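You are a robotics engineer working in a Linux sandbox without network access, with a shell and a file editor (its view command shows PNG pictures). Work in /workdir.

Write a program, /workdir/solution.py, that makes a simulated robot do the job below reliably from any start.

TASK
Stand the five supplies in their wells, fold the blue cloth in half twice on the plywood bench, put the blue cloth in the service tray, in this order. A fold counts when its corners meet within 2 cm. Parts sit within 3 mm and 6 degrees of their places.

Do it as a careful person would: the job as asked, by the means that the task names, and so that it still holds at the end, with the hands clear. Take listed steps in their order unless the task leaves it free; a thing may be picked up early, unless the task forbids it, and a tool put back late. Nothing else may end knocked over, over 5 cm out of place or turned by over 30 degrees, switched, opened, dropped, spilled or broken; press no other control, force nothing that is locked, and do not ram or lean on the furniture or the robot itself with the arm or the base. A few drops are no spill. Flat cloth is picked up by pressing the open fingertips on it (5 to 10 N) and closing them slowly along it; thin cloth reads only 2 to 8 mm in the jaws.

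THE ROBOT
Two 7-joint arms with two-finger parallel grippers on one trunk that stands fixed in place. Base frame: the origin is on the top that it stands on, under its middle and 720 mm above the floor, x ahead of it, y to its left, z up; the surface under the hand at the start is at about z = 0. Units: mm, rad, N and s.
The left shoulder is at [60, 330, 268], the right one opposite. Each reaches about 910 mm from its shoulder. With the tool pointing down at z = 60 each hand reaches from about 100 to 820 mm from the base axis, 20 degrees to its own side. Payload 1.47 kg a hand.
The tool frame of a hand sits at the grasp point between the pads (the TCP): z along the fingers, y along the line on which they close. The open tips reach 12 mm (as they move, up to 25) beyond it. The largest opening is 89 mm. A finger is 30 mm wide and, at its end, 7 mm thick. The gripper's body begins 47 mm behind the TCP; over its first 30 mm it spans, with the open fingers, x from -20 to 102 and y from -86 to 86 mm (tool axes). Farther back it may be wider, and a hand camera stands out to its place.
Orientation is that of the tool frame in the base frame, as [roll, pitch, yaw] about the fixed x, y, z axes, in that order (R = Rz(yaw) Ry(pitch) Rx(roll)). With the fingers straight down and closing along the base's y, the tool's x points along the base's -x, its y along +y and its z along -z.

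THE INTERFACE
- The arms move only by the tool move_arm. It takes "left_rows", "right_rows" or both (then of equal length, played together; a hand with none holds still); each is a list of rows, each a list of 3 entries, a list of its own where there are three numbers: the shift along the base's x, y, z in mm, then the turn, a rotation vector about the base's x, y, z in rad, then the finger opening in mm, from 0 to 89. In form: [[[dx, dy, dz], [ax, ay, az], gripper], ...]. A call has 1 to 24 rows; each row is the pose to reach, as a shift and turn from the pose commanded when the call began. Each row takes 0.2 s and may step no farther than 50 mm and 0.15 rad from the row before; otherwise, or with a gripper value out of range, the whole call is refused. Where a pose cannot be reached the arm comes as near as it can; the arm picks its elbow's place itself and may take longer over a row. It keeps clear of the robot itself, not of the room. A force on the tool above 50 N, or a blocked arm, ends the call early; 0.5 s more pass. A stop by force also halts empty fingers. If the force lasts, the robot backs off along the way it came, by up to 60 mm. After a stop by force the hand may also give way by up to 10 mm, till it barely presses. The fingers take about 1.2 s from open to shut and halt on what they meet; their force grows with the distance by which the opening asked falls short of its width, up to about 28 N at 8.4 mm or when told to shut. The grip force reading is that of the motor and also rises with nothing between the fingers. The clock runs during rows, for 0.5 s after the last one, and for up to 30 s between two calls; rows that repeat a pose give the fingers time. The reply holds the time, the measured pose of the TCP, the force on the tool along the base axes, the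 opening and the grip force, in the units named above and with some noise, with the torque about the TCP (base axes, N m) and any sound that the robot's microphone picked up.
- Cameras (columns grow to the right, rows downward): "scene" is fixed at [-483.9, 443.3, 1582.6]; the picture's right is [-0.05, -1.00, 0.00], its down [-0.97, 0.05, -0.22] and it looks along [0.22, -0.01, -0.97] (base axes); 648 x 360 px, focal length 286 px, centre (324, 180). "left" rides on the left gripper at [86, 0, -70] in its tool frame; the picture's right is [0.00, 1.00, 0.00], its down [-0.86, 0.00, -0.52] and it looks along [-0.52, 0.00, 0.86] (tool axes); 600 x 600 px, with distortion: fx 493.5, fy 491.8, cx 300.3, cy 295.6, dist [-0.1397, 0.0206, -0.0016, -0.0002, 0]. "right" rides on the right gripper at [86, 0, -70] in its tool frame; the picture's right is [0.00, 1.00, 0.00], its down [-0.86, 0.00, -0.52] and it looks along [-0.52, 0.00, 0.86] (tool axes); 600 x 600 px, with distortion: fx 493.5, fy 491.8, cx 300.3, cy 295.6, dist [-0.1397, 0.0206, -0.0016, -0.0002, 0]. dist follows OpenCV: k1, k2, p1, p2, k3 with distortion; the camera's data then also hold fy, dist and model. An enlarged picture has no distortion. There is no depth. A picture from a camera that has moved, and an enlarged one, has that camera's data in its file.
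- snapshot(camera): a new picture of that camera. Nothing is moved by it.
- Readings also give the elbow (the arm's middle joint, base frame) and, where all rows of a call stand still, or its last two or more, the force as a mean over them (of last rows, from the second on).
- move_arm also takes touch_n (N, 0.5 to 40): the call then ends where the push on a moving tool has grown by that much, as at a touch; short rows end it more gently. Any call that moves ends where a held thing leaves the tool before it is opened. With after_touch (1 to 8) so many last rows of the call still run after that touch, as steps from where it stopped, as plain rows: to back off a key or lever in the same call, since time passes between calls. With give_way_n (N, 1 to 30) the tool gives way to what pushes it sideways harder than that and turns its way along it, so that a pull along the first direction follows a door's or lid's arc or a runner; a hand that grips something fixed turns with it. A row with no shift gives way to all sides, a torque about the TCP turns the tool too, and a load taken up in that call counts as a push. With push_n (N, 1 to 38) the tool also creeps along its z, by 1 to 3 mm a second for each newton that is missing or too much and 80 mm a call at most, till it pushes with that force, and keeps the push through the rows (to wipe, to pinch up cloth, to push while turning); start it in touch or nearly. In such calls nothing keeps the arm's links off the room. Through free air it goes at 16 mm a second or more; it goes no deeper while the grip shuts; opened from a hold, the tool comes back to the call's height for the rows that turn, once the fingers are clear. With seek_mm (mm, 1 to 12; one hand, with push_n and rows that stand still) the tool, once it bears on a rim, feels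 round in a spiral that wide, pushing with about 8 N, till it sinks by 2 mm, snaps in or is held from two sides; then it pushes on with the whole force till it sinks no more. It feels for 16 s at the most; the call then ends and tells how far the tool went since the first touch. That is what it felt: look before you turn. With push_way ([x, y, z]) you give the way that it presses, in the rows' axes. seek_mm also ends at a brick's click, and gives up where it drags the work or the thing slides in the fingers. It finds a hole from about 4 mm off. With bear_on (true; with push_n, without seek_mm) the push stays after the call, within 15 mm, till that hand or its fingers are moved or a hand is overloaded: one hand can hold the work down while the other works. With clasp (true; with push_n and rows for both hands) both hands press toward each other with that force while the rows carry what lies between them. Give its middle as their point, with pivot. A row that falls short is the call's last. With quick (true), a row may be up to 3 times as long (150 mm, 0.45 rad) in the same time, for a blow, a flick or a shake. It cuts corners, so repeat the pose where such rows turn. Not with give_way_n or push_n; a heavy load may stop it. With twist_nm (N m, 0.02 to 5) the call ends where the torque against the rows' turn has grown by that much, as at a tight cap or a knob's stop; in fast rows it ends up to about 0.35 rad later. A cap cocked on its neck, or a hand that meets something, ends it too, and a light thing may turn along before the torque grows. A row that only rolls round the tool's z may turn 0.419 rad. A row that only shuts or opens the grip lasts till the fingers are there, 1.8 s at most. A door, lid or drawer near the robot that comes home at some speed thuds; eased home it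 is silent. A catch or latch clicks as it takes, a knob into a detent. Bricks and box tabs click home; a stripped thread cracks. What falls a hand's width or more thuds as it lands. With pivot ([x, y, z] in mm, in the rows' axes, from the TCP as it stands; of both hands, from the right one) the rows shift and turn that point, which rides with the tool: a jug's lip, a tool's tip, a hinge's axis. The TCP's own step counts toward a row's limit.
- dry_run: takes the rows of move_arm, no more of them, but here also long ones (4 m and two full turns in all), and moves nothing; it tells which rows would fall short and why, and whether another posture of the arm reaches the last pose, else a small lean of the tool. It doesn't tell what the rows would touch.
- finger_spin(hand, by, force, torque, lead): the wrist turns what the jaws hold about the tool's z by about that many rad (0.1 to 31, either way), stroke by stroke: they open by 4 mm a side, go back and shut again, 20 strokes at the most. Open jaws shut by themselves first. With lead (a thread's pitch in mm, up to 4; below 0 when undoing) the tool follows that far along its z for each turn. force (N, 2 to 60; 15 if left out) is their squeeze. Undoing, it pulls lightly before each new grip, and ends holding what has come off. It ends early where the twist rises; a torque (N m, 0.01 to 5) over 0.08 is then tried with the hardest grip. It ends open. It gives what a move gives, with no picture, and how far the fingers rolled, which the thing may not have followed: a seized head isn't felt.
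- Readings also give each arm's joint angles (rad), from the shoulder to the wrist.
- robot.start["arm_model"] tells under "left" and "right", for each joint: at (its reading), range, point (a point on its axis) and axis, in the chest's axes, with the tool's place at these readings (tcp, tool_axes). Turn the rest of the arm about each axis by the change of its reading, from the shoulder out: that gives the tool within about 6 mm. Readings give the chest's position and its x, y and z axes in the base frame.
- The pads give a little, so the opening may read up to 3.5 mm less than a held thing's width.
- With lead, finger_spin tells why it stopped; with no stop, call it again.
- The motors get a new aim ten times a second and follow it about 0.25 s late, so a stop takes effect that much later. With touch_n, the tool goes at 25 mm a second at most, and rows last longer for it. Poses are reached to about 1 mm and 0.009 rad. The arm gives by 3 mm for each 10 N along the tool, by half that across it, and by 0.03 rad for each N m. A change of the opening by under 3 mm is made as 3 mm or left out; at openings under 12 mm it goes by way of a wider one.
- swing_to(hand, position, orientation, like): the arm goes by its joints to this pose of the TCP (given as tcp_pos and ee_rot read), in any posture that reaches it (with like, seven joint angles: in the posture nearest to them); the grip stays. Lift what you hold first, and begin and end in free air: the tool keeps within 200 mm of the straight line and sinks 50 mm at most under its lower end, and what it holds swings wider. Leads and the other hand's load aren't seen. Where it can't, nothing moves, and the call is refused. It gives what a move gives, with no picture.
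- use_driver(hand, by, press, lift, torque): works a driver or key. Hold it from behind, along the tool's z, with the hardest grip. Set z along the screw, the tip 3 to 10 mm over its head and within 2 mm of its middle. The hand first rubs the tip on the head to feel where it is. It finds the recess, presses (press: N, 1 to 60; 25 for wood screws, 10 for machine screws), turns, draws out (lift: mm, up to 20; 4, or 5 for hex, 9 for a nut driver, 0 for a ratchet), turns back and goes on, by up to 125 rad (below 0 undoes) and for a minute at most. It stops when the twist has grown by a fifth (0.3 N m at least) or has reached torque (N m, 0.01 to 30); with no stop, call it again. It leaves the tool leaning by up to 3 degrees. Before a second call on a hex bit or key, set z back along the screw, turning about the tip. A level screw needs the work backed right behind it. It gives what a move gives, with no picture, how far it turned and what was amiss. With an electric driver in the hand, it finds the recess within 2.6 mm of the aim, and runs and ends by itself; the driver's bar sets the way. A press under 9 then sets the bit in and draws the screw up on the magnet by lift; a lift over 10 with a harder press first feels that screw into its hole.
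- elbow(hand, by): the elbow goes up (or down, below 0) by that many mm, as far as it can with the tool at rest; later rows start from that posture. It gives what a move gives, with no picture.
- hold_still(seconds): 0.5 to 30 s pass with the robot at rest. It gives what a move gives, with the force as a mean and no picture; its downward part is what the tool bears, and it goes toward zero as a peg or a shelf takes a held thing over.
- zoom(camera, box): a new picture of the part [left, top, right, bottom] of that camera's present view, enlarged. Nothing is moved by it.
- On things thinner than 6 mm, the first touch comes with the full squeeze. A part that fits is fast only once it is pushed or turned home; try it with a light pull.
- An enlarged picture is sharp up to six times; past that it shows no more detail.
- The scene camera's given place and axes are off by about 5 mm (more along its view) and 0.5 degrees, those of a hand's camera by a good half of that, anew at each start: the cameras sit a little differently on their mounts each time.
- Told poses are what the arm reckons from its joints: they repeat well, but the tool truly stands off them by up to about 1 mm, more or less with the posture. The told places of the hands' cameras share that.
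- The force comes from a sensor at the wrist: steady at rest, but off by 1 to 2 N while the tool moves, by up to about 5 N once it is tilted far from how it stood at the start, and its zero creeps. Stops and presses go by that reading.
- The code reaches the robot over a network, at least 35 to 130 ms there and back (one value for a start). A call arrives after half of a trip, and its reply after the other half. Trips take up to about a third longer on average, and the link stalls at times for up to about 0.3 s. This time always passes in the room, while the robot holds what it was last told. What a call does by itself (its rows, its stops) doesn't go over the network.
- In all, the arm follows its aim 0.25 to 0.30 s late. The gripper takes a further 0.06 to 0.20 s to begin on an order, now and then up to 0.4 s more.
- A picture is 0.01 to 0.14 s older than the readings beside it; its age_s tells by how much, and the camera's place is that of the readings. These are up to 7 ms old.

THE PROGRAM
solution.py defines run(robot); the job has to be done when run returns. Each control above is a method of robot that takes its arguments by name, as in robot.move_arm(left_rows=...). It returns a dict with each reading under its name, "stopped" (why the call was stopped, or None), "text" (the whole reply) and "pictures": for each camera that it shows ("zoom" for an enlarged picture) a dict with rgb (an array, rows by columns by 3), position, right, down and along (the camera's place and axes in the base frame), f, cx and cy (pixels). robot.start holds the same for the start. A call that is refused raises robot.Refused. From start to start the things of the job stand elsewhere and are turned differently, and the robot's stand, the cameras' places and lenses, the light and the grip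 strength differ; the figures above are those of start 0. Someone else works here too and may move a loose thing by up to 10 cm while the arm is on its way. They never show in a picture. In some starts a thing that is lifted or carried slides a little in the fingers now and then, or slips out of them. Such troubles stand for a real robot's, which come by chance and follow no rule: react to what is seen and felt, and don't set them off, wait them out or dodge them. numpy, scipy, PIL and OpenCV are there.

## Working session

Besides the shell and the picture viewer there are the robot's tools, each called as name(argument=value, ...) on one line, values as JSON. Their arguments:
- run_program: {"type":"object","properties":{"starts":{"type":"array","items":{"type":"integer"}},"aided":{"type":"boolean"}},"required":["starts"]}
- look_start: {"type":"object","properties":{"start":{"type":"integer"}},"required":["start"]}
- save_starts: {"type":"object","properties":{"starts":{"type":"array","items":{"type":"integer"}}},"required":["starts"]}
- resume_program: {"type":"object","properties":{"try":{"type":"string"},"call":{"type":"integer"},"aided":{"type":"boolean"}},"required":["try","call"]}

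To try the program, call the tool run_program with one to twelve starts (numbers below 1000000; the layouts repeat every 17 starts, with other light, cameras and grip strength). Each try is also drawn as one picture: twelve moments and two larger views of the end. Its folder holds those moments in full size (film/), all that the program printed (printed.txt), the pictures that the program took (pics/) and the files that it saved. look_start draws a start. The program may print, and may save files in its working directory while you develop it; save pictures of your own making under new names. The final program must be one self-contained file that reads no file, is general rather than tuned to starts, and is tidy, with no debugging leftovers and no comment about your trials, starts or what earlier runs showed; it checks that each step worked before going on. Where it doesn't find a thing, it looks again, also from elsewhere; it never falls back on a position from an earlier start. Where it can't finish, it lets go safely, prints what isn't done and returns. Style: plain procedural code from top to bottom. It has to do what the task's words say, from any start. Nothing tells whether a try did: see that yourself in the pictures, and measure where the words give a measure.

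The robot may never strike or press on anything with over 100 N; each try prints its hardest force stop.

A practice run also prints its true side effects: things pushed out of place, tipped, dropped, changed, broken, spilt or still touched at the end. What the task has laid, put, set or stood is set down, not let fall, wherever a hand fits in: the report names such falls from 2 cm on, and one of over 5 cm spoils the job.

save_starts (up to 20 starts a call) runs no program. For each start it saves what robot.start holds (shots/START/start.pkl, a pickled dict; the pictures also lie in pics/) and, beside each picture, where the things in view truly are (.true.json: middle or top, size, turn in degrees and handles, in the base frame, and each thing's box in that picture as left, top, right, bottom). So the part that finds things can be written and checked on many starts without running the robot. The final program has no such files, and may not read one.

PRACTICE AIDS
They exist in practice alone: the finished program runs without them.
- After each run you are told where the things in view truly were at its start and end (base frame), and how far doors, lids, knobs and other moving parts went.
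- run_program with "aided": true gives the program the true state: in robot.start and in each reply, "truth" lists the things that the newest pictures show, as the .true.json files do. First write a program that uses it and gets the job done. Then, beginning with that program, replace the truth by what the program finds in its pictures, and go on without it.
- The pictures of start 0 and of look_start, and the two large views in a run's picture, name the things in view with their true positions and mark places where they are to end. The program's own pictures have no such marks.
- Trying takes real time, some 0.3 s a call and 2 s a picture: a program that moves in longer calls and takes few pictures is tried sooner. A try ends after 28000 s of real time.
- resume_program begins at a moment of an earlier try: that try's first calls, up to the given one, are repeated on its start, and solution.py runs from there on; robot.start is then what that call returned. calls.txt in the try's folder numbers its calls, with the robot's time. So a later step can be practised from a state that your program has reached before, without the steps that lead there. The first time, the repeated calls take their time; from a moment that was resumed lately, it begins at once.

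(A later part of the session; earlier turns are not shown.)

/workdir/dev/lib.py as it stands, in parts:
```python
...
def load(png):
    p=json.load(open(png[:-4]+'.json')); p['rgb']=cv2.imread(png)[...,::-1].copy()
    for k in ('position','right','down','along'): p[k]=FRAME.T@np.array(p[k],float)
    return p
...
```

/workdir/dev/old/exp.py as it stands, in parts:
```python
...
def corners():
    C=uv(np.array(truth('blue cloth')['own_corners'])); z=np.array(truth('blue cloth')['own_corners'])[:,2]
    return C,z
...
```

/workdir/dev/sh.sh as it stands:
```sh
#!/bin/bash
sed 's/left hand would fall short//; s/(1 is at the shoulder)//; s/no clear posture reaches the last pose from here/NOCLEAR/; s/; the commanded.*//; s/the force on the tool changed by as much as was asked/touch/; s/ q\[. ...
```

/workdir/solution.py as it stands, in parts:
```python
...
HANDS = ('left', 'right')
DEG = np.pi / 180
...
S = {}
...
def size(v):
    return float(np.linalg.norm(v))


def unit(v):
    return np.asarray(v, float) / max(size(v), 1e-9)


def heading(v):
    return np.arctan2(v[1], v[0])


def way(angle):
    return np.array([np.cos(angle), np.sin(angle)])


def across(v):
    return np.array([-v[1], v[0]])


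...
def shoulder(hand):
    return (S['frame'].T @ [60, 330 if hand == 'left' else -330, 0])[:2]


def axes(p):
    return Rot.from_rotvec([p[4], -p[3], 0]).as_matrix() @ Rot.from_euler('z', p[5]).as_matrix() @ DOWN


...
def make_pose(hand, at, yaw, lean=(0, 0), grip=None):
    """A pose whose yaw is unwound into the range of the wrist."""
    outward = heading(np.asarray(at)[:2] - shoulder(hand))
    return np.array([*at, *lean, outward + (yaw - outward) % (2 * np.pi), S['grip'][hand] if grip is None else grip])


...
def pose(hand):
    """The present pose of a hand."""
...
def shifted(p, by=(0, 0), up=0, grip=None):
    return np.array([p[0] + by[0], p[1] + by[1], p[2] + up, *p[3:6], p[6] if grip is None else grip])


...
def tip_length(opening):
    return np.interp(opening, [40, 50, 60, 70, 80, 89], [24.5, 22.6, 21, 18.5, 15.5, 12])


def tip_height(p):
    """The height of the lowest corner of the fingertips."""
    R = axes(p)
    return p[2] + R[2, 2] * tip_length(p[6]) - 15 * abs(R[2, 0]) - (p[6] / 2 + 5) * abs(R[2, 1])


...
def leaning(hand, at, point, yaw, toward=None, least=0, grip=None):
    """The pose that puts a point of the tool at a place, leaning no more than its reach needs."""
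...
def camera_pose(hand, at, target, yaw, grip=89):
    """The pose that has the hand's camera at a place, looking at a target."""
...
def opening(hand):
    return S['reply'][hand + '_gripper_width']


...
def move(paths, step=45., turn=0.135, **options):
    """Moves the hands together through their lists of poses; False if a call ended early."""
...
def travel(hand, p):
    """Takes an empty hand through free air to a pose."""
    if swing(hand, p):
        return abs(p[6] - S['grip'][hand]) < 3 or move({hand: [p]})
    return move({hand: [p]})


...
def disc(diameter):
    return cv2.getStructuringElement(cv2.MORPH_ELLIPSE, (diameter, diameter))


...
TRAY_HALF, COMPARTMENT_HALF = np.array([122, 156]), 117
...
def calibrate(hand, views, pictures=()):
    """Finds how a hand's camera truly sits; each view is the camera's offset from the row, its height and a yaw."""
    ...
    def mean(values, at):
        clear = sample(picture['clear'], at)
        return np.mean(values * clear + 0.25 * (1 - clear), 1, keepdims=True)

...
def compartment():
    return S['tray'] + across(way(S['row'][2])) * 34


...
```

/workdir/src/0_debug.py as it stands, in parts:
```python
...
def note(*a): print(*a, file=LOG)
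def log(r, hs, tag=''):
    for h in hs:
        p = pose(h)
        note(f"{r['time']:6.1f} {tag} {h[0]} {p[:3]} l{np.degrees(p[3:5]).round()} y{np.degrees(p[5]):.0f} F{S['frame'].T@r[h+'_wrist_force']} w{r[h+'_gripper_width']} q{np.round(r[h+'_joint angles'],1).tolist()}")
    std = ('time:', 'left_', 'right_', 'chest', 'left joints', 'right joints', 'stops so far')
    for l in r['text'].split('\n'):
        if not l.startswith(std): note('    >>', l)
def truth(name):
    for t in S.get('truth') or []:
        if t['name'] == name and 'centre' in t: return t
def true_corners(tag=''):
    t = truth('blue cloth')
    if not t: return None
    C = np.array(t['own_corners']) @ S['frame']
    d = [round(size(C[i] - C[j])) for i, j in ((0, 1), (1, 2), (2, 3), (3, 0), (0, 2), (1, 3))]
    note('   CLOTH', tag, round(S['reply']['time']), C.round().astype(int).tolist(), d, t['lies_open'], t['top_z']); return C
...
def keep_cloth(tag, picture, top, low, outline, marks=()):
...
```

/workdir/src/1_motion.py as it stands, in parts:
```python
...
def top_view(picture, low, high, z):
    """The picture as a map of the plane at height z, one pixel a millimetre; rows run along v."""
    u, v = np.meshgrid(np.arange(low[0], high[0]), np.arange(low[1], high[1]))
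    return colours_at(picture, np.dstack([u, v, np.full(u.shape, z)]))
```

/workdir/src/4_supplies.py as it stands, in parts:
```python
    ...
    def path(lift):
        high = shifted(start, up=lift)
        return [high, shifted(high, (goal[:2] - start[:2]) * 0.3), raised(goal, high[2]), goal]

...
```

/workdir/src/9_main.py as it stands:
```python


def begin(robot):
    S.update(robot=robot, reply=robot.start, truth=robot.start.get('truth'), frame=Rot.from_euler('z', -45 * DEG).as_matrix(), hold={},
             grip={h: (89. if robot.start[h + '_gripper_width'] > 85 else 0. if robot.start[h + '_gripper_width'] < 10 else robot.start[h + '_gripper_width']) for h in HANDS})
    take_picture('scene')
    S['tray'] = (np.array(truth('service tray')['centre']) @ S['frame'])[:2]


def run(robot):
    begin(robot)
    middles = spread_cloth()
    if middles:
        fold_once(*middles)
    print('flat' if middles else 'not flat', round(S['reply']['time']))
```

View /tmp/m.png

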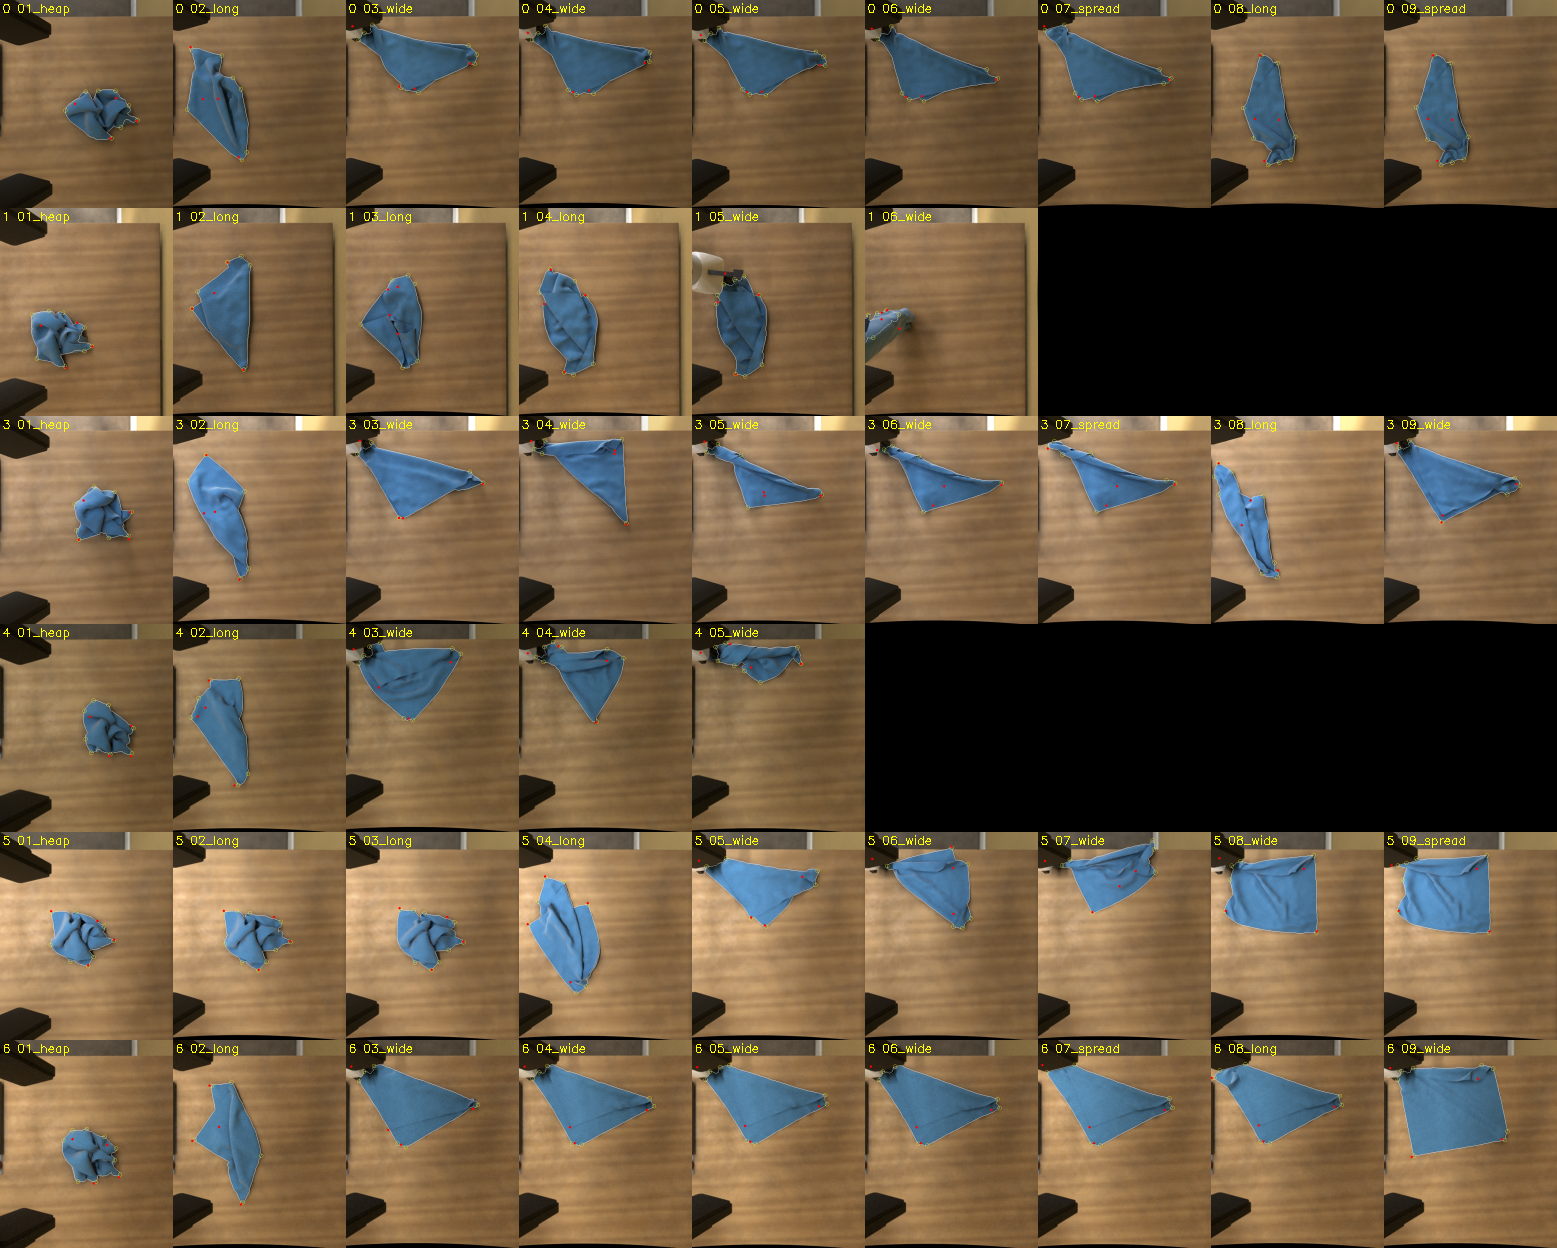

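```bash
cd /workdir && for r in 009 010 011 012 013 014 015 016 017 018 019 020 021 022 023 024 025 026; do echo == $r; grep -iE "cloth " runs/${r}_start15/log.txt | cut -c1-170 | sed 's/\.0//g' | tail -3; done
```

```text
== 009
   cloth [[597, -138, 3], [838, -345, 8], [721, -500, 90], [467, -301, 98]] 0.66 109
   cloth [[602, -131, 1], [836, -334, 2], [856, -324, 12], [600, -134, 4]] 0.47 17
   cloth [[592, -140, 1], [836, -343, 8], [866, -322, 11], [597, -135, 17]] 0.53 17
== 010
   cloth near [[553, 100, 7], [641, 206, 8], [626, 84, 20], [520, 160, 55]] 0.25 67
   cloth down [[554, 94, 2], [646, 207, 8], [641, 83, 16], [549, 134, 7]] 0.24 54
   cloth fold1 [[554, 105, 1], [685, 197, 5], [656, 71, 11], [556, 134, 16]] 0.24 51
== 011
   cloth before [[488, 276, 3], [803, 304, 8], [859, -9, 1], [544, -36, 5]] 0.98 11
   cloth before [[467, 242, 3], [783, 271, 8], [837, -37, 1], [528, -59, 2]] 0.97 17
   cloth before [[476, 245, 3], [786, 267, 1], [837, -33, 1], [527, -54, 7]] 0.97 14
== 012
   cloth down [[560, 136, 1], [878, 149, 8], [860, 165, 7], [578, 159, 11]] 0.5 23
   cloth opened [[569, 135, 1], [893, 136, 1], [883, 144, 8], [578, 148, 3]] 0.51 18
   cloth fold1 [[569, 135, 1], [894, 134, 5], [895, 134, 8], [578, 148, 3]] 0.51 14
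== 013
   cloth before [[514, 313, 3], [834, 343, 8], [890, 45, 10], [566, -6, 2]] 0.95 16
   cloth before [[511, 301, 3], [829, 341, 8], [887, 26, 5], [573, -8, 9]] 0.95 14
   cloth before [[511, 302, 2], [824, 343, 21], [893, 32, 6], [573, -8, 9]] 0.95 21
== 014
   cloth pinched3 [[612, 182, 5], [521, 22, 10], [721, 112, 14], [607, 139, 19]] 0.35 38
   cloth down3 [[612, 182, 5], [521, 22, 10], [721, 112, 14], [607, 139, 20]] 0.35 38
   cloth end [[612, 182, 5], [521, 22, 10], [721, 112, 14], [607, 139, 20]] 0.35 38
== 015
   cloth hang2 [[650, 192, 1], [752, 137, 9], [596, 52, 32], [579, 70, 44]] 0.16 207
   cloth down2 [[653, 216, 1], [756, 131, 10], [626, 137, 8], [600, 158, 4]] 0.25 45
   cloth fold2 [[653, 216, 1], [756, 131, 10], [626, 136, 8], [599, 158, 4]] 0.26 44
== 016
   cloth  [[566, 146, 1], [853, 161, 1], [872, 142, 5], [569, 146, 3]] 0.48 23
   cloth  [[560, 148, 1], [857, 157, 1], [870, 138, 4], [561, 147, 3]] 0.48 23
   cloth  [[561, 148, 1], [858, 163, 1], [866, 144, 9], [562, 148, 3]] 0.48 24
== 017
   cloth  [[569, 132, 1], [800, 111, 1], [822, 89, 1], [585, 128, 3]] 0.45 27
   cloth  [[566, 133, 1], [812, 111, 1], [832, 90, 1], [581, 127, 3]] 0.46 24
   cloth  [[563, 133, 1], [812, 108, 1], [837, 87, 1], [577, 127, 4]] 0.46 28
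== 018
   cloth hang [[703, 349, 38], [836, 57, 39], [824, 33, 32], [687, 332, 35]] 09 197
   cloth down [[661, 326, 4], [783, 29, 20], [779, 9, 1], [659, 321, 2]] 0.49 23
   cloth fold1 [[653, 325, 3], [779, 31, 22], [779, 11, 1], [651, 320, 2]] 0.5 24
== 019
   cloth hang [[743, 90, 65], [724, 55, 71], [731, 71, 47], [737, 69, 59]] 08 207
   cloth down [[744, 195, 1], [725, 182, 12], [725, 162, 1], [730, 180, 1]] 0.24 34
   cloth fold2 [[738, 194, 1], [721, 187, 12], [717, 161, 1], [723, 179, 1]] 0.26 39
== 020
   cloth  [[722, 322, 4], [818, 78, 11], [833, 55, 1], [710, 334, 1]] 0.48 34
   cloth  [[719, 327, 4], [825, 74, 11], [840, 52, 1], [706, 340, 1]] 0.49 30
   cloth  [[734, 339, 4], [839, 88, 11], [854, 66, 1], [721, 349, 1]] 0.49 19
== 021
   cloth  [[711, 337, 3], [817, 100, 7], [837, 63, 1], [698, 339, 1]] 0.48 21
   cloth  [[721, 344, 1], [817, 125, 7], [839, 90, 1], [726, 326, 1]] 0.47 30
   cloth  [[720, 345, 1], [820, 118, 8], [841, 82, 1], [726, 329, 1]] 0.48 26
== 022
   cloth lifted [[732, 183, 25], [713, 161, 35], [692, 101, 1], [638, 177, 1]] 0.1 191
   cloth down [[718, 157, 1], [703, 157, 8], [622, 94, 1], [613, 182, 1]] 0.29 28
   cloth fold2 [[718, 157, 1], [704, 158, 8], [622, 94, 1], [614, 182, 1]] 0.31 29
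== 023
   cloth 100 [[705, 251, 3], [760, 125, 9], [774, 108, 1], [699, 248, 1]] 0.27 122
   cloth 130 [[722, 217, 2], [747, 147, 15], [759, 136, 1], [716, 214, 1]] 0.18 151
   cloth 170 [[730, 188, 24], [730, 153, 44], [732, 170, 16], [726, 169, 17]] 08 192
== 024
   cloth down [[725, 168, 1], [711, 163, 14], [722, 148, 1], [713, 153, 2]] 0.25 29
   cloth fold2 [[725, 168, 1], [711, 162, 14], [721, 146, 1], [712, 152, 1]] 0.26 19
== 025
   cloth hang [[400, 112, 49], [405, 94, 83], [405, 120, 57], [388, 97, 52]] 09 219
   cloth down [[344, 132, 8], [426, 159, 8], [402, 126, 5], [392, 124, 10]] 0.14 68
   cloth tray [[343, 132, 8], [426, 158, 5], [402, 126, 5], [385, 122, 5]] 0.15 56
== 026
   cloth hang [[399, 133, 43], [385, 93, 70], [390, 107, 45], [390, 108, 44]] 08 219
   cloth down [[406, 144, 7], [380, 141, 25], [395, 123, 11], [396, 124, 10]] 0.23 44
   cloth tray [[406, 144, 7], [380, 141, 25], [395, 123, 10], [396, 124, 10]] 0.24 38
```

```bash
cd /workdir && for r in 009 012 016 018; do echo "== $r"; sed -n '/^def run/,$p' runs/${r}_start15/solution.py | cut -c1-220 | head -40; done
```

```text
== 009
def run(robot):
    begin(robot); S['edge']=442
    C,z=corners()
    FL,FR,BR,BL=C
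    ev=unit(FL-BL+FR-BR); eu=np.array([ev[1],-ev[0]])
    deep=2; side=11
    ws={'left':pinch_pose('left',BL+ev*deep+eu*side,ev,least=15),'right':pinch_pose('right',BR+ev*deep-eu*side,ev)}
    fast({'right':[up(ws['right'],200)]})
    fast({h:[up(w,60)] for h,w in ws.items()})
    move({h:[up(w,7)] for h,w in ws.items()},step=20)
    raw({h:[((0,0,0),40)]*4 for h in ws},push_n=6)
    for h in ws: zoomed(h)
    raw({h:[((0,0,0),x) for x in (36,32,28,24,20)] for h in ws},push_n=6)
    for h in ws: zoomed(h)
    raw({h:[((0,0,0),x) for x in (16,12,8,0,0)] for h in ws},push_n=6)
    for h in ws: zoomed(h)
    snap('scene')
    path={h:[] for h in ws}
    for t in np.linspace(0,1,9)[1:]:
        for h,a,b,s in (('left',BL,FL,1),('right',BR,FR,-1)):
            q=a+ev*10+(b-a-ev*20)*(1-np.cos(np.pi*t))/2+eu*s*side
            path[h].append(R(h,q,30+110*np.sin(np.pi*t),ws[h][5],0,least=15*(h=='left')))
    move({h:p[:3] for h,p in path.items()},step=30)
    for h in ws: zoomed(h)
    snap('scene')
    move({h:p[3:] for h,p in path.items()},step=30)
    for h in ws: zoomed(h)
    snap('scene')
    w={h:np.array([*pose(h),40]) for h in ws}; move({h:[w[h]]*3 for h in ws})
    for h in ws: zoomed(h)
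    move({h:[up(w[h],120)] for h in ws})
    fast({'left':[P('left',xy(200,380),330,heading(-U),U*D(20),40)]})
    look('fold',(700,200))
== 012
def run(robot):
    begin(robot); E=32; UL=555; VT=140
    C=true_corners('start'); FL,FR,BR,BL=C[:,:2]
    eu=unit(BR-BL); ev=across(eu)
    ds={'left':unit(eu+ev),'right':unit(ev-eu)}; K={'left':BL,'right':BR}
    yaws={'left':heading(ev-eu),'right':heading(-eu-ev)}
    ws={h:corner_pose(h,K[h],ds[h],E-21,0,yaws[h],42) for h in HANDS}
    swing('right',shifted(ws['right'],dz=250)); swing('left',shifted(ws['left'],dz=200))
    fast({h:[shifted(w,dz=60)] for h,w in ws.items()})
    pinch(ws,ds); both('pinched',False)
    move({h:[shifted(pose(h),ev*60,150)] for h in HANDS})
    fold({'left':D(135),'right':D(225)},330,E-3,UL,VT,3.6,([0],[1]))
    C=look('fold1')
    note('pairs',size(C[0]-C[3]),size(C[1]-C[2]))
== 016
def run(robot):
    begin(robot)
    for k,(t,E,w0,n) in enumerate([(7,28,33,8),(4,28,33,8),(10,28,33,8),(6,40,45,8),(0,28,33,14)]):
        snap('scene'); C=true_corners()
        A=(C[0,:2]+C[3,:2])/2; B=C[2,:2]; eu=unit(B-A); ev=across(eu)
        q=A+eu*(45+60*k)
        w=scoop_pose('right',q,ev,E,w0,t)
        fast({'right':[shifted(w,dz=50)]})
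        move({'right':[shifted(w,dz=6)]},step=20)
        p=pose('right'); move({'right':[shifted(p,(0.05*i,0)) for i in range(4)]},push_n=n)
        S['robot'].zoom(camera='right',box=[150,220,450,520])
        p=pose('right'); gs=[w0]*2+list(np.arange(w0-5,8,-5))+[0,0]
        move({'right':[shifted(p,ev*(w0-g)*0.3+(0.05*i,0),0,g) for i,g in enumerate(gs)]},push_n=n)
        S['robot'].zoom(camera='right',box=[150,220,450,520])
        p=pose('right'); move({'right':[shifted(p,ev*15,40)]},step=20)
        S['robot'].zoom(camera='right',box=[100,120,500,520])
        note('RES',t,E,w0,n,S['r']['right_gripper_width'])
        move({'right':[shifted(p,dz=4)]},step=20)
        let_go({'right':-ev*0.5})
== 018
def run(robot):
    begin(robot); S['grasp']={}; W0=36
    C=true_corners('start'); FL,FR,BR,BL=C[:,:2]
    eu=unit(BR-BL); ev=across(eu); side={'left':14,'right':18}
    K={'left':BL+unit(FL-BL)*164,'right':BR+unit(FR-BR)*165}
    qs={h:K[h]+eu*SG[h]*side[h] for h in HANDS}
    ws={h:pinch_pose(h,qs[h],heading(-eu),eu,0,W0) for h in HANDS}
    swing('right',shifted(ws['right'],dz=250)); swing('left',shifted(ws['left'],dz=200))
    fast({h:[shifted(w,dz=60)] for h,w in ws.items()})
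    pinch(ws,qs); both('pinched')
    span=size(qs['left']-qs['right'])
    def pair(L,th,z,least=15): return {'left':hold('left',(*L,z),th+np.pi,least=least),'right':hold('right',(*(L+way(th)*span),z),th+np.pi)}
    move({h:[shifted(pose(h),dz=190)] for h in HANDS},step=30)
    th=D(-65); E=np.array([527,250.]); n=-across(way(th))
    L0=held('left')[:2]; L1=E-n*190
    go([pair(L0+(L1-L0)*f,heading(eu)+(th-heading(eu))*f,185) for f in (0.25,0.5,0.75,1)],step=35)
    both('hang')
    go([pair(E-n*165,th,148),pair(E-n*70,th,62),pair(E,th,8)],step=35)
    both('down')
    let_go(HANDS,n)
    C=look('fold1',(660,150))
    note('pairs',size(C[0]-C[3]),size(C[1]-C[2]))
```

```bash
cd /workdir && grep -h ">>" runs/027_start*/log.txt | sed 's/[0-9.]\+/N/g' | cut -c1-150 | sort | uniq -c | sort -rn | head -12; for s in 0 1 2 3 4 5 6 7 8 9 12 15; do echo "$s: $(grep -ciE 'left the|slipped|leaves|lost' runs/027_start$s/log.txt) $(grep -E 'span' runs/027_start$s/log.txt | awk '{printf "%s/%s ", $4,$5}')"; done; for d in runs/032_start* runs/028_start* runs/029_start* runs/030_start*; do echo "$d $(grep -ciE 'left the|slipped|leaves|lost' $d/log.txt)"; done | tr '\n' ';'; grep -hiE 'left the|slipped|leaves|lost' runs/03*/log.txt | head -3
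```

```text
     64     >> stopped in row N (right hand): the force on the tool changed by as much as was asked; the commanded pose now lies on the row's line, as far alo
      9     >> right hand out of reach, approached as far as the arm can: row N (row N: the arm is stretched; short by N mm and N rad)
      6     >> left hand out of reach, approached as far as the arm can: row N (row N: the arm would meet the other arm; short by N mm and N rad)
      6     >> left hand out of reach, approached as far as the arm can: row N (row N: the arm is stretched; short by N mm and N rad)
      4     >> stopped in row N (right hand): the held thing left the tool; the commanded pose is now the measured one
      3     >> the left forearm leant on something, up to N N
      3     >> right hand out of reach, approached as far as the arm can: row N (row N: the arm would meet the other arm; short by N mm and N rad)
      2     >> the left wrist leant on something, up to N N
      2     >> right hand out of reach, approached as far as the arm can: row N (row N: joint N at its end (N is at the shoulder); short by N mm and N rad)
      1     >> stopped in row N (left hand): the held thing left the tool; the commanded pose is now the measured one
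      1     >> stopped in row N (left hand): the arm was blocked; the commanded pose is now the measured one
      1     >> stopped in row N (left hand): the arm was blocked (hand on something outside); the commanded pose is now the measured one
0: 0 1.9/2.3 1.9/3.4 1.9/4.6 1.9/2.3 
1: 0 2.0/2.0 
2: 0 2.3/9.2 2.3/3.7 2.3/2.3 
3: 0 2.0/2.5 2.0/3.1 1.7/2.5 1.7/3.6 2.0/3.1 2.0/2.5 2.0/2.0 
4: 0 4.0/2.1 4.0/2.3 3.6/2.1 
5: 1 2.1/2.5 2.1/2.9 2.1/2.9 2.1/2.5 1.5/2.1 1.5/2.1 1.5/2.1 1.5/2.9 
6: 2 2.4/2.4 1.9/2.4 1.9/2.9 1.9/3.2 1.9/2.9 1.9/1.9 1.9/1.9 2.4/6.1 2.4/3.2 2.4/4.5 2.4/3.2 
7: 0 9.5/2.0 9.5/2.0 9.5/2.7 9.5/2.7 2.0/2.0 2.0/2.7 2.0/2.0 2.0/10.5 
8: 0 2.4/2.4 2.0/2.0 2.0/2.0 
9: 2 3.2/2.0 2.9/0.0 2.9/2.9 2.9/1.6 2.0/2.3 2.3/1.6 2.0/0.7 
12: 0 2.6/3.2 2.6/1.6 
15: 0 1.9/4.2 1.9/1.9 1.9/1.9 1.9/2.3 2.3/4.2 2.3/2.3 2.3/1.9 1.9/2.3 
runs/032_start1 3;runs/032_start11 0;runs/032_start12 0;runs/032_start14 2;runs/032_start16 1;runs/032_start2 3;runs/032_start7 1;runs/032_start8 2;runs/028_start0 0;runs/028_start1 0;runs/028_start11 0;runs/028_start2 0;runs/028_start3 0;runs/028_start4 0;runs/028_start5 0;runs/028_start7 0;runs/028_start8 0;runs/029_start12 0;runs/029_start14 0;runs/029_start15 0;runs/029_start16 0;runs/030_start0 0;runs/030_start1 1;runs/030_start2 2;runs/030_start4 2;runs/030_start5 0;runs/030_start8 2;    >> stopped in row 5 (left hand): the held thing left the tool; the commanded pose is now the measured one
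    >> stopped in row 5 (left hand): the held thing left the tool; the commanded pose is now the measured one
    >> stopped in row 5 (left hand): the held thing left the tool; the commanded pose is now the measured one
```

```bash
cd /workdir && for s in 5 6 9; do echo "== $s"; grep -iE -B5 -A1 'left the tool' runs/027_start$s/log.txt | bash dev/sh.sh 130; done; for d in runs/032_start{1,14,16,2,7,8}; do echo "$d $(grep -iE -B1 'left the tool' $d/log.txt | grep -v '>>' | awk '{printf "%s ", $1}')  end $(tail -20 $d/log.txt | grep -E '^ *[0-9]' | tail -1 | awk '{print $1}')"; done
```

```text
== 5
 223.3  r [576.9 305.6 135.3] l[ 0. -0.] y268 F[ 0.5 -0.1  0.5] w35.5
 224.9  r [575.4 305.3  33.3] l[ 0. -0.] y268 F[0.4 0.1 0.8] w35.5
 233.1  r [578.1 307.7  29.3] l[-0.  0.] y268 F[ 1.1 -0.7  8.8] w6.8
   pinched {'right': 6.8}
 234.1  r [575.8 305.3  43.4] l[-0.  0.] y268 F[ 0.4 -0.1  0.3] w0.0
    >> stopped in row 1 (right hand): the held thing left the tool
 236.9  r [575.5 305.4 154. ] l[-0.  0.] y268 F[ 0.5 -0.2  0.9] w31.9
== 6
 402.8  l [606.7 169.   40.2] l[24. -2.] y175 F[0.1 0.1 0.1] w2.4
   pick (([ 688., -129.]), ([0.3, 1. ]), np.float32(0.34278625)) True 309
 404.5 swing r [698.6 -90.8 134.6] l[ 0. -0.] y165 F[-0.5  0.1 -0.5] w36.0
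 406.1  r [698.6 -90.3  33.8] l[-0. -0.] y165 F[-0.5  0.2  0.8] w36.0
 408.6  r [700.5 -89.9  29.7] l[-0. -0.] y164 F[-0.4  0.1  1.5] w25.6
    >> stopped in row 7 (right hand): the held thing left the tool
   pinched {'right': 25.6}
--
   pick (([754., 125.]), ([0.2, 1. ]), np.float32(0.3700815)) False 275
 431.2 swing r [764.  164.  135.6] l[ 0. -0.] y166 F[-0.4  0.1 -0.4] w88.8
 432.5  r [763.8 163.3 133.9] l[-0.  0.] y166 F[-0.6  0.1 -0.6] w36.5
 434.3  r [763.7 163.8  33.6] l[-0.  0.] y166 F[ 0.2 -0.2 -0.7] w36.5
 438.2  r [765.7 167.   27.2] l[1. 1.] y166 F[-0.8  0.1  0.4] w6.7
    >> stopped in row 11 (right hand): the held thing left the tool
   pinched {'right': 6.7}
== 9
  41.0  l [572.5 247.4 138.1] l[14. -0.] y180 F[-0.2 -0.1 -0.3] w35.6
  42.7  l [571.8 247.1  36.3] l[14.  0.] y180 F[-0.1 -0.1  0.1] w35.6
  47.9  l [578.2 246.4  29.8] l[14. -0.] y180 F[-0.4 -0.9  8.5] w0.0
   pinched {'left': 0.0}
  48.9  l [575.  248.1  40.7] l[13.  0.] y180 F[-0.2 -0.2 -0.3] w0.0
    >> stopped in row 1 (left hand): the held thing left the tool
  51.0  l [574.9 284.  150.5] l[14.  0.] y179 F[ 0.4 -0.8 -0.6] w32.4
--
   CLOTH spread 280 [[579, 224, 1], [518, 310, 1], [823, 320, 3], [741, 62, 2]] [106, 305, 270, 229, 262, 333] 0.58 37.0
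 282.2 swing r [556.4 332.8 133.9] l[ 0. -0.] y206 F[-0.   0.7 -0.1] w88.7
 283.6  r [556.8 333.3 135.2] l[-0.  0.] y206 F[-0.   0.6  0.2] w36.0
 285.2  r [556.3 333.7  33.9] l[ 0. -0.] y206 F[-0.   0.1  1.5] w36.0
 289.4  r [558.1 335.4  29.7] l[ 0. -0.] y206 F[-0.3  0.8  2.6] w14.0
    >> stopped in row 10 (right hand): the held thing left the tool
   pinched {'right': 14.0}
runs/032_start1 -- --   end 416.6
runs/032_start14 200.5 -- 275.7   end 392.8
runs/032_start16 94.5   end 264.6
runs/032_start2 66.9 -- 282.4 --   end 457.7
runs/032_start7   end 266.1
runs/032_start8 231.5 --   end 376.1
```

```bash
cd /workdir && cat dev/lib.py; cat > /tmp/t.py <<'E'
import sys,glob,pickle
sys.path.insert(0,'/workdir/dev')
from lib import *
ims=[]
for s in (0,1,2,3,4,5,6,7,8,9,12,15):
    d=pickle.load(open(f'/workdir/runs/027_start{s}/K01_heap.pkl','rb'))
    low=np.round([d['tray'][0]+124,150]); top=top_view(d['picture'],low,(d['tray'][0]+500,480),0.)
    r,g,b=cv2.split(top); w=np.median((r-b)/(r+b+12),1); lum=np.median(top.sum(2),1)
    step=w[:-6]-w[6:]; k=np.argmax(step*(lum[6:]>5))
    print(s,d['tray'].round(),150+k+3,round(150+k+3-d['tray'][1]),step[k].round(2),w[k-20].round(2),w[min(k+20,len(w)-1)].round(2))
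E
python3 /tmp/t.py
```

```text
import sys,json,glob,pickle,os,cv2,numpy as np
os.chdir('/tmp')
for f in sorted(glob.glob('/workdir/src/[0-8]_*.py')): exec(compile(open(f).read(),f,'exec'))
os.chdir('/workdir')
LOG=sys.stdout
FRAME=Rot.from_euler('z',-45*DEG).as_matrix()
S['frame']=FRAME
def load(png):
    p=json.load(open(png[:-4]+'.json')); p['rgb']=cv2.imread(png)[...,::-1].copy()
    for k in ('position','right','down','along'): p[k]=FRAME.T@np.array(p[k],float)
    return p
def things(start):
    T={}
    for f in glob.glob(f'/workdir/shots/{start%17}/pics/*.true.json'):
        for t in json.load(open(f))['things']:
            if 'centre' in t: T[t['name']]=dict(t,uv=np.array(t['centre'])@FRAME)
    return T
0 [370. 120.] 364 244 0.15 0.29 0.1
1 [270. 120.] 412 292 0.16 0.28 0.11
2 [320. 120.] 367 247 0.15 0.32 0.13
3 [370. 120.] 371 251 0.09 0.26 0.14
4 [370. 120.] 369 249 0.12 0.3 0.14
5 [320. 120.] 362 242 0.12 0.28 0.11
6 [370. 120.] 368 248 0.12 0.31 0.15
7 [320. 120.] 373 253 0.14 0.3 0.13
8 [370. 120.] 369 249 0.12 0.31 0.15
9 [370. 120.] 375 255 0.13 0.28 0.12
12 [370. 120.] 371 251 0.15 0.26 0.09
15 [320. 170.] 424 254 0.13 0.26 0.08
```

```bash
cd /workdir && cp src/5_cloth.py dev/old/cloth_v1.py && cat > src/5_see_cloth.py <<'E'


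# ---------------------------------------------------------------- seeing the cloth

SIDE = 330


def cloth_outline(top, low):
    """The outline of the largest blue patch in a top view, or None."""
    red, green, blue = cv2.split(cv2.GaussianBlur(top, (0, 0), 0.8))
    blueness = (blue - red) / (blue + red + 12)
    core = ((blueness > 0.18) & (green > 1.1 * red) & (blue > 25)).astype(np.uint8)
    core = cv2.morphologyEx(core, cv2.MORPH_OPEN, disc(3))
    if core.sum() < 1500:
        return None
    bench = cv2.dilate(core, disc(31)) > cv2.dilate(core, disc(15))
    limit = np.median(blueness[bench])
    near = cv2.dilate(core, disc(13)) | cv2.morphologyEx(core, cv2.MORPH_CLOSE, disc(35))
    mask = near & (blueness > (limit + np.median(blueness[core > 0])) / 2 - 0.08)
    mask = cv2.morphologyEx(mask, cv2.MORPH_OPEN, disc(3))
    contours = cv2.findContours(mask, cv2.RETR_EXTERNAL, cv2.CHAIN_APPROX_NONE)[0]
    return max(contours, key=cv2.contourArea)[:, 0] + np.asarray(low, float)


def area_of(outline):
    return cv2.contourArea(outline.astype(np.float32))


def tips_of(outline, radius=30):
    """The outline's tips, sharpest first, each as (place, inward direction, share of a disc that is cloth)."""
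    pixels = np.round(outline - outline.min(0) + radius + 1).astype(np.int32)
    mask = np.zeros(pixels.max(0)[::-1] + radius + 2, np.float32)
    cv2.drawContours(mask, [pixels[:, None]], -1, 1, -1)
    y, x = np.mgrid[-radius:radius + 1, -radius:radius + 1].astype(np.float32)
    ring = (x * x + y * y <= radius * radius).astype(np.float32)
    share, dx, dy = [cv2.filter2D(mask, -1, k)[pixels[:, 1], pixels[:, 0]] for k in (ring / ring.sum(), ring * x, ring * y)]
    tips = []
    for i in np.argsort(share):
        if share[i] < 0.45 and all(size(outline[i] - tip[0]) > 30 for tip in tips):
            tips.append((outline[i], unit([dx[i], dy[i]]), share[i]))
    return tips


def fit_edge(outline, a, b):
    """The outline's straight edge near a to b, as (point, direction, share of its length that is on the line)."""
    point, along, length = (a + b) / 2, unit(b - a), size(b - a)
    for band in (14, 7, 4):
        s, off = (outline - point) @ along, (outline - point) @ across(along)
        chosen = (abs(s) < length / 2 - 6) & (abs(off) < band)
        if chosen.sum() < 20:
            return point, along, 0
        slope, offset = np.polyfit(s[chosen], off[chosen], 1)
        point, along = point + across(along) * offset, unit(along + across(along) * slope)
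    return point, along, len(np.unique(np.floor(s[chosen] / 4))) * 4 / (length - 8)


def crossing(first, second):
    return first[0] + first[1] * np.linalg.solve(np.array([first[1], -second[1]]).T, second[0] - first[0])[0]


def corners_of(outline, along):
    """The corners of a roughly rectangular outline, anticlockwise, beginning with the side that runs along a direction."""
    box = cv2.boxPoints(cv2.minAreaRect(outline.astype(np.float32))).astype(float)
    box = np.roll(box, -np.argmax([unit(box[(k + 1) % 4] - box[k]) @ along for k in range(4)]), 0)
    edges = [fit_edge(outline, box[k], box[(k + 1) % 4]) for k in range(4)]
    return np.array([crossing(edges[k - 1], edges[k]) for k in range(4)])


def side_middles(outline):
    """The middles of the left and right edges if the cloth lies spread out, else None."""
    tips = [tip[0] for tip in tips_of(outline) if tip[2] < 0.33]
    for a, b in [(a, b) for a in tips for b in tips]:
        back = across(unit(a - b)) * 200
        if abs(size(b - a) - SIDE) > 16 or unit(b - a)[0] < 0.9 or area_of(outline) < 0.8 * SIDE**2 or (outline.mean(0) - a) @ back < 0:
            continue
        front, left, right = fit_edge(outline, a, b), fit_edge(outline, a, a + back), fit_edge(outline, b, b + back)
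        note('   edges', a, b, np.round([front[2], left[2], right[2]], 2).tolist())  #DBG
        if min(front[2], left[2], right[2]) > 0.8:
            return crossing(front, left) + left[1] * SIDE / 2, crossing(front, right) + right[1] * SIDE / 2
    return None


def see_cloth(hand, camera, target, tag='look'):
    """Looks from a place at the bench right of the tray; gives the cloth's outline or None."""
    travel(hand, camera_pose(hand, np.array(camera), [*target, 0], np.pi, 36))
    picture = take_picture(hand)
    low = np.round([S['tray'][0] + 124, -400])
    S['view'] = top_view(picture, low, (low[0] + 640, 500), 2.), low
    outline = cloth_outline(*S['view'])
    keep_cloth(tag, picture, *S['view'], outline, [t[0] for t in tips_of(outline)] if outline is not None else [])  #DBG
    return outline


def look_at_cloth(centre, height=590, tag='look'):
    return see_cloth('right', (*centre, height), centre, tag)


def front_edge():
    """Where the plywood ends toward the front in the last view."""
    top, low = S['view']
    red, _, blue = cv2.split(top[:, 100:450])
    warmth = np.median((red - blue) / (red + blue + 12), 1)
    v = low[1] + np.arange(3, len(warmth) - 3)
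    return v[np.argmax((warmth[:-6] - warmth[6:]) * (v > S['tray'][1] + TRAY_HALF[1]) * (np.median(red, 1)[6:] > 3))]
E
cat > src/6_cloth.py <<'E'


# ---------------------------------------------------------------- handling the cloth

def pinch_pose(hand, at, ridge, width, least=0):
    """Open fingertips on the bench at a place, set to raise a ridge along a direction, which the camera looks along."""
    toward = unit(ridge) * np.sign(ridge @ (at - shoulder(hand)))
    p = leaning(hand, (*at, 0), [0, 0, tip_length(width)], heading(ridge), toward, least, width)
    return shifted(p, toward * min(13, 60 * size(p[3:5])), -tip_height(p))


def pinch(poses, push=6, still=(0, 0)):
    """Presses on the cloth and closes along it; the finger on the side `still` stays where it is."""
    move({hand: [shifted(p, up=45), shifted(p, up=8)] for hand, p in poses.items()}, step=30)
    for _ in range(3):
        rows = {}
        for hand in poses:
            p, width = pose(hand), max(opening(hand), 6)
            widths = [width] * 3 + list(np.linspace(width, 6, 9)[1:]) + [0, 0]
            rows[hand] = [shifted(p, np.multiply(still, (width - max(w, 6)) / 2) + 0.03 * k, 0, w) for k, w in enumerate(widths)]
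        if move(rows, push_n=push):
            break
    for hand in poses:
        S['hold'][hand] = np.array([-np.clip(axes(pose(hand))[2, 0] * 40, -12, 12), 0, 22])
    move({hand: [shifted(pose(hand), up=14)] for hand in poses})
    note('   pinched', {h: opening(h) for h in poses})  #DBG


def holds_cloth(hand):
    return S['grip'][hand] == 0 and opening(hand) > 1.2


def held_at(hand):
    p = pose(hand)
    return p[:3] + axes(p) @ S['hold'][hand]


def carrying(hand, at, z, yaw, least=0, toward=None):
    """The pose that has the pinched cloth at a place; the right wrist stays far enough out to keep its elbow off the wall."""
    inward = shoulder(hand) - at
    if hand == 'right' and size(inward) < 410:
        toward, least = inward, np.arcsin(min((410 - size(inward)) / 270, 0.7)) / DEG
    return leaning(hand, (*at, z), S['hold'][hand], yaw, toward, least)


def move_pairs(pairs, step=38):
    return move({hand: [pair[hand] for pair in pairs] for hand in HANDS}, step=step)


def let_go(hands, outward=np.zeros(2), width=32):
    """Opens while drawing off, so that neither finger drags the cloth."""
    rows = {}
    for hand in hands:
        steps = [(14, 6, 0), (22, 10, 0)] + [(width, width / 2 - 1 + by, up) for by, up in ((0, 3), (2, 15), (4, 40), (4, 110))]
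        rows[hand] = [shifted(pose(hand), outward * by, up, w) for w, by, up in steps]
        rows[hand] = [shifted(p, up=max(0, 2 - tip_height(p))) for p in rows[hand]]
    for _ in range(2):
        if move(rows):
            break


def pinch_tip(hand, tip, depth=28, push=8):
    """Pinches the cloth near a tip, as nearly along its middle line as the reach allows."""
    place, inward, _ = tip
    at, outward = place + inward * depth, unit(place - shoulder(hand))
    for share in (0, 0.2, 0.5, 1, 3):
        ridge = unit(inward + outward * np.sign(outward @ inward) * share) * (1 if hand == 'right' else -1)
        p = pinch_pose(hand, at, ridge, 32)
        if size(p[3:5]) < 42 * DEG:
            break
    travel(hand, shifted(p, up=110))
    pinch({hand: p}, push)
    if not holds_cloth(hand):
        let_go([hand])
    return holds_cloth(hand)


def park_left():
    travel('left', make_pose('left', (200, 380, 330), np.pi, (20 * DEG, 0), 36))


def drag_out():
    """Hangs the held cloth over the front edge and drags it onto the bench; gives its trailing corner, or None."""
    start, along = np.array([S['tray'][0] + 90, S['edge'] + 45]), way(-40 * DEG)
    here, yaw = held_at('right')[:2], pose('right')[5]
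    move({'right': [carrying('right', here, 200, yaw), carrying('right', (here + start) / 2, 430, yaw)]})
    if not holds_cloth('right'):
        return None
    move({'right': [carrying('right', start, z, 140 * DEG) for z in (480, 250, 70)] + [carrying('right', start + along * 330, 60, 140 * DEG)]})
    for drawn in range(330, 600, 50):
        move({'right': [carrying('right', start + along * drawn, 45, 140 * DEG)]})
        target = start + along * 170
        outline = see_cloth('left', (*(target - U * 70), 300), target, 'trail')
        corner = None if outline is None else min(tips_of(outline), key=lambda tip: tip[0] @ along + 100 * tip[2], default=None)
        if corner is not None and outline[:, 1].max() < S['edge'] - 12:
            return corner
    return None


def lay_out_wide():
    """Lifts the cloth with both hands, pulls it taut, hangs it over the front edge and drags it onto the bench."""
    (tray_u, tray_v), start = S['tray'], held_at('left')[:2]
    line, yaws = held_at('right')[:2] - start, np.array([pose(hand)[5] for hand in HANDS])
    span, middle = size(line) - 15, np.array([tray_u + 140, S['edge'] - 70])

    def pair(left, z, angle, span, yaws=(195 * DEG, np.pi)):
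        return {'left': carrying('left', left, z, yaws[0], 14), 'right': carrying('right', left + way(angle) * span, z, yaws[1])}
    move_pairs([pair(start + (middle - start) * s, z, heading(line) * (1 - s) - 20 * DEG * s, span, yaws + (np.pi - yaws) * s)
                for s, z in ((0, 100), (0.33, 230), (0.66, 330), (1, 380))], 45)
    if holds_cloth('left') and holds_cloth('right'):
        move({'right': [pair(middle, 380, -20 * DEG, 445)['right']]}, step=10, touch_n=3)
        span = size(held_at('right') - held_at('left')) - 8
    note('   span', round(size(line)), round(span), opening('left'), opening('right'))  #DBG
    over, end = np.array([tray_u + min(190, 485 - span), S['edge'] + 40]), np.array([tray_u + 210, S['edge'] - 328])
    angle, end = -np.interp(span, [310, 430], [0, 25]) * DEG, end + V * np.interp(span, [310, 430], [0, 70])
    if holds_cloth('left') or holds_cloth('right'):
        move_pairs([pair(over, z, 0, span) for z in (380, 200, 55)], 45)
    move_pairs([pair(over + (end - over) * s, z, angle * s, span) for s, z in ((0.5, 50), (0.85, 30), (1, 8))])
    let_go(['right'], -V)


def next_tip(outline):
    """The tip that is most likely a neighbour of the corner in the left hand."""
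    hold = held_at('left')[:2]
    tips = [tip for tip in tips_of(outline) if size(tip[0] - hold) > 200 and size(tip[0] - shoulder('right')) < 850]
    ring = [tip for tip in tips if 270 < size(tip[0] - hold) < 340]
    return max(ring or tips, key=lambda tip: heading(tip[0] - hold) - 2 * tip[2], default=None)


def spread_cloth():
    """Spreads the cloth flat right of the tray; gives the middles of its side edges, or None."""
    centre = S['tray'] + [380, 50]
    park_left()
    outline = look_at_cloth(centre, tag='heap')
    S['edge'] = front_edge()
    note('   edge', S['edge'])  #DBG
    for attempt in range(4):
        tips = [tip for tip in tips_of(outline) if 400 < size(tip[0] - shoulder('right')) < 760]
        corner = drag_out() if pinch_tip('right', tips[0]) else None
        if corner is not None and pinch_tip('left', corner):
            for lay in range(4):
                lay_out_wide()
                outline = look_at_cloth(centre, tag='wide')
                tip = next_tip(outline)
                if side_middles(outline) or not holds_cloth('left') or tip is None or lay == 3:
                    break
                note('   pick', tip, round(size(tip[0] - held_at('left')[:2])))  #DBG
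                for depth in (28, 24, 24):
                    if holds_cloth('right'):
                        move({'right': [shifted(pose('right'), up=-10)]})
                        let_go(['right'])
                    if pinch_tip('right', tip, depth, 15) and opening('right') < 3.6:
                        break
                if not holds_cloth('right'):
                    break
        let_go([hand for hand in HANDS if S['grip'][hand] == 0] or ['right'], -V)
        park_left()
        outline = look_at_cloth(centre, tag='spread')
        middles = side_middles(outline)
        if middles:
            return middles
    return None


def fold_once(left, right):
    """Lifts the spread cloth by its middle line, so that it hangs doubled, and lays it down as a strip."""
    along = unit(right - left)
    poses = {'left': pinch_pose('left', left + along * 14, -along, 36, 12), 'right': pinch_pose('right', right - along * 18, -along, 36)}
    for hand in HANDS:
        travel(hand, shifted(poses[hand], up=110))
    pinch(poses)
    start = held_at('left')[:2]
    span = size(held_at('right')[:2] - start)

    def pair(left, z, angle):
        return {'left': carrying('left', left, z, angle + np.pi, 15), 'right': carrying('right', left + way(angle) * span, z, angle + np.pi)}
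    angle = -65 * DEG
    end, back = np.array([max(S['tray'][0] + 180, 520), S['edge'] - 105]), across(way(angle))
    touch = end + back * 125
    move_pairs([pair(start, z, heading(along)) for z in (60, 130, 190)], 30)
    move_pairs([pair(start + (touch + V * 90 - start) * s, 190 - 18 * s, heading(along) * (1 - s) - 38 * DEG * s) for s in (0.5, 1)])
    take_picture('scene'); true_corners('hang')  #DBG
    move_pairs([pair(touch + V * 45, 152, -52 * DEG), pair(touch, 132, angle), pair(end + back * 60, 62, angle), pair(end, 9, angle)], 30)
    let_go(HANDS, -back)
    park_left()
    return look_at_cloth(end + way(angle) * 150 + back * 80, 450, 'strip')


def fold_again(corners):
    """Lifts the strip by its middle line, so that it hangs doubled, and lays it down as a square."""
    closed, free = corners[:2].mean(0), corners[2:].mean(0)
    along = unit(free - closed)
    bias = across(along) * -3
    poses = {'left': pinch_pose('left', closed + along * 12 + bias, -along, 44, 30), 'right': pinch_pose('right', free - along * 10 + bias, -along, 48)}
    for hand in ('right', 'left'):
        travel(hand, shifted(poses[hand], up=110))
    for _ in range(3):
        pinch(poses, 5)
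        if 4 < opening('right') < 9:
            break
        move({hand: [shifted(pose(hand), up=-10)] for hand in HANDS})
        move({hand: [shifted(pose(hand), 0.03 * k * U, 0, w) for k, w in enumerate([0, 0, *np.linspace(8, poses[hand][6], 8)])] for hand in HANDS}, push_n=4)
    start = held_at('left')[:2]
    span = size(held_at('right')[:2] - start) + 3

    def pair(left, z, angle):
        return {'left': carrying('left', left, z, angle + np.pi, 32), 'right': carrying('right', left + way(angle) * span, z, angle + np.pi, 6, -way(angle))}
    end = np.array([max(S['tray'][0] + 190, 520), S['edge'] - 60])
    move_pairs([pair(start, z, heading(along)) for z in (40, 110, 180)], 15)
    move_pairs([pair(end - V * 245, 180, 0)], 30)
    take_picture('scene'); true_corners('hang')  #DBG
    move_pairs([pair(end - V * s, z, 0) for s, z in ((215, 160), (135, 125), (60, 55), (0, 10))], 30)
    let_go(HANDS, V)
    park_left()
    return look_at_cloth(end + [span / 2, -70], 330, 'square')


def put_in_tray(corners):
    """Lifts the folded cloth by its fold and lays it in the compartment."""
    fold, ahead = corners[2:].mean(0), unit(corners[2:].mean(0) - corners[:2].mean(0))
    p = pinch_pose('right', fold - ahead * 19, across(ahead), 48)
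    p[3:5] -= ahead * 3 * DEG
    travel('right', shifted(p, up=110))
    pinch({'right': p}, 5, -ahead)
    start, end = held_at('right')[:2], compartment() + V * 62
    move({'right': [carrying('right', start - ahead * s, z, p[5]) for s, z in ((5, 30), (40, 100), (90, 190))]}, step=30)
    move({'right': [carrying('right', end - V * 150, 190, np.pi)]}, step=35)
    take_picture('scene'); true_corners('hang')  #DBG
    move({'right': [carrying('right', end - V * s, z, np.pi) for s, z in ((150, 160), (110, 115), (50, 50), (0, 15))]}, step=30)
    let_go(['right'], V, 44)
    travel('right', camera_pose('right', np.array([*(compartment() + [120, 150]), 350]), [*compartment(), 0], np.pi))
    take_picture('right'); true_corners('tray')  #DBG
E
rm src/5_cloth.py
cat > dev/begin.py <<'E'


class Late(Exception): pass
def begin(robot, cap=1e9):
    S.update({'camera error': {}}, robot=robot, reply=robot.start, truth=robot.start.get('truth'), frame=Rot.from_euler('z', -45 * DEG).as_matrix(), hold={},
             grip={h: (89. if robot.start[h + '_gripper_width'] > 85 else 0. if robot.start[h + '_gripper_width'] < 10 else robot.start[h + '_gripper_width']) for h in HANDS})
    take_picture('scene')
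    S['tray'] = (np.array(truth('service tray')['centre']) @ S['frame'])[:2]
    S['row'] = np.array([S['tray'][0] + 2, S['tray'][1] - 122, 0])
    S['cap'] = cap
_take = take_picture
def take_picture(hand):
    if S['reply']['time'] > S.get('cap', 1e9): raise Late()
    return _take(hand)
def true_calibration(hand='right'):
    """camera error from the true boxes is not known: use the wells, as the real program does"""
    travel('left', make_pose('left', (100, 330, 330), np.pi))
    calibrate('right', [(200, 260, 450, 250), (120, 100, 280, 350), (200, 200, 280, 180), (50, 110, 280, 110)])
E
cat > dev/exp_cloth.py <<'E'


def run(robot):
    begin(robot, 300)
    try:
        true_calibration()
        middles = spread_cloth()
        print('flat' if middles else 'not flat', round(S['reply']['time']))
        if middles:
            S['cap'] = 1e9
            outline = fold_once(*middles)
            outline = fold_again(corners_of(outline, way(-65 * DEG)))
            put_in_tray(corners_of(outline, U))
    except Late:
        print('late')
E
cat > build.sh <<'E'
#!/bin/bash
cd /workdir; cat src/0_debug.py src/[1-8]_*.py ${@:-src/9_main.py} > solution.py; python3 -c "import solution"; rm -f log.txt
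E
./build.sh dev/begin.py dev/exp_cloth.py; cat > /tmp/t.py <<'E'
import sys,glob,pickle
sys.path.insert(0,'/workdir/dev')
from lib import *
d=pickle.load(open(f'/workdir/runs/027_start2/K09_strip.pkl','rb'))
low=np.round([d['tray'][0]+124,-400]); top=top_view(d['picture'],low,(low[0]+640,500),2.)
o=cloth_outline(top,low); print(corners_of(o,way(-65*DEG)))
for s in (0,1,15):
    d=pickle.load(open(f'/workdir/runs/027_start{s}/K01_heap.pkl','rb')); S['tray']=d['tray']
    low=np.round([d['tray'][0]+124,-400]); S['view']=top_view(d['picture'],low,(low[0]+640,500),2.),low; print(front_edge())
E
python3 /tmp/t.py
```

```text
[[471.4 253.8]
 [612.6 -42.2]
 [762.5  22.1]
 [614.5 331.2]]
363.0
369.0
423.0
```

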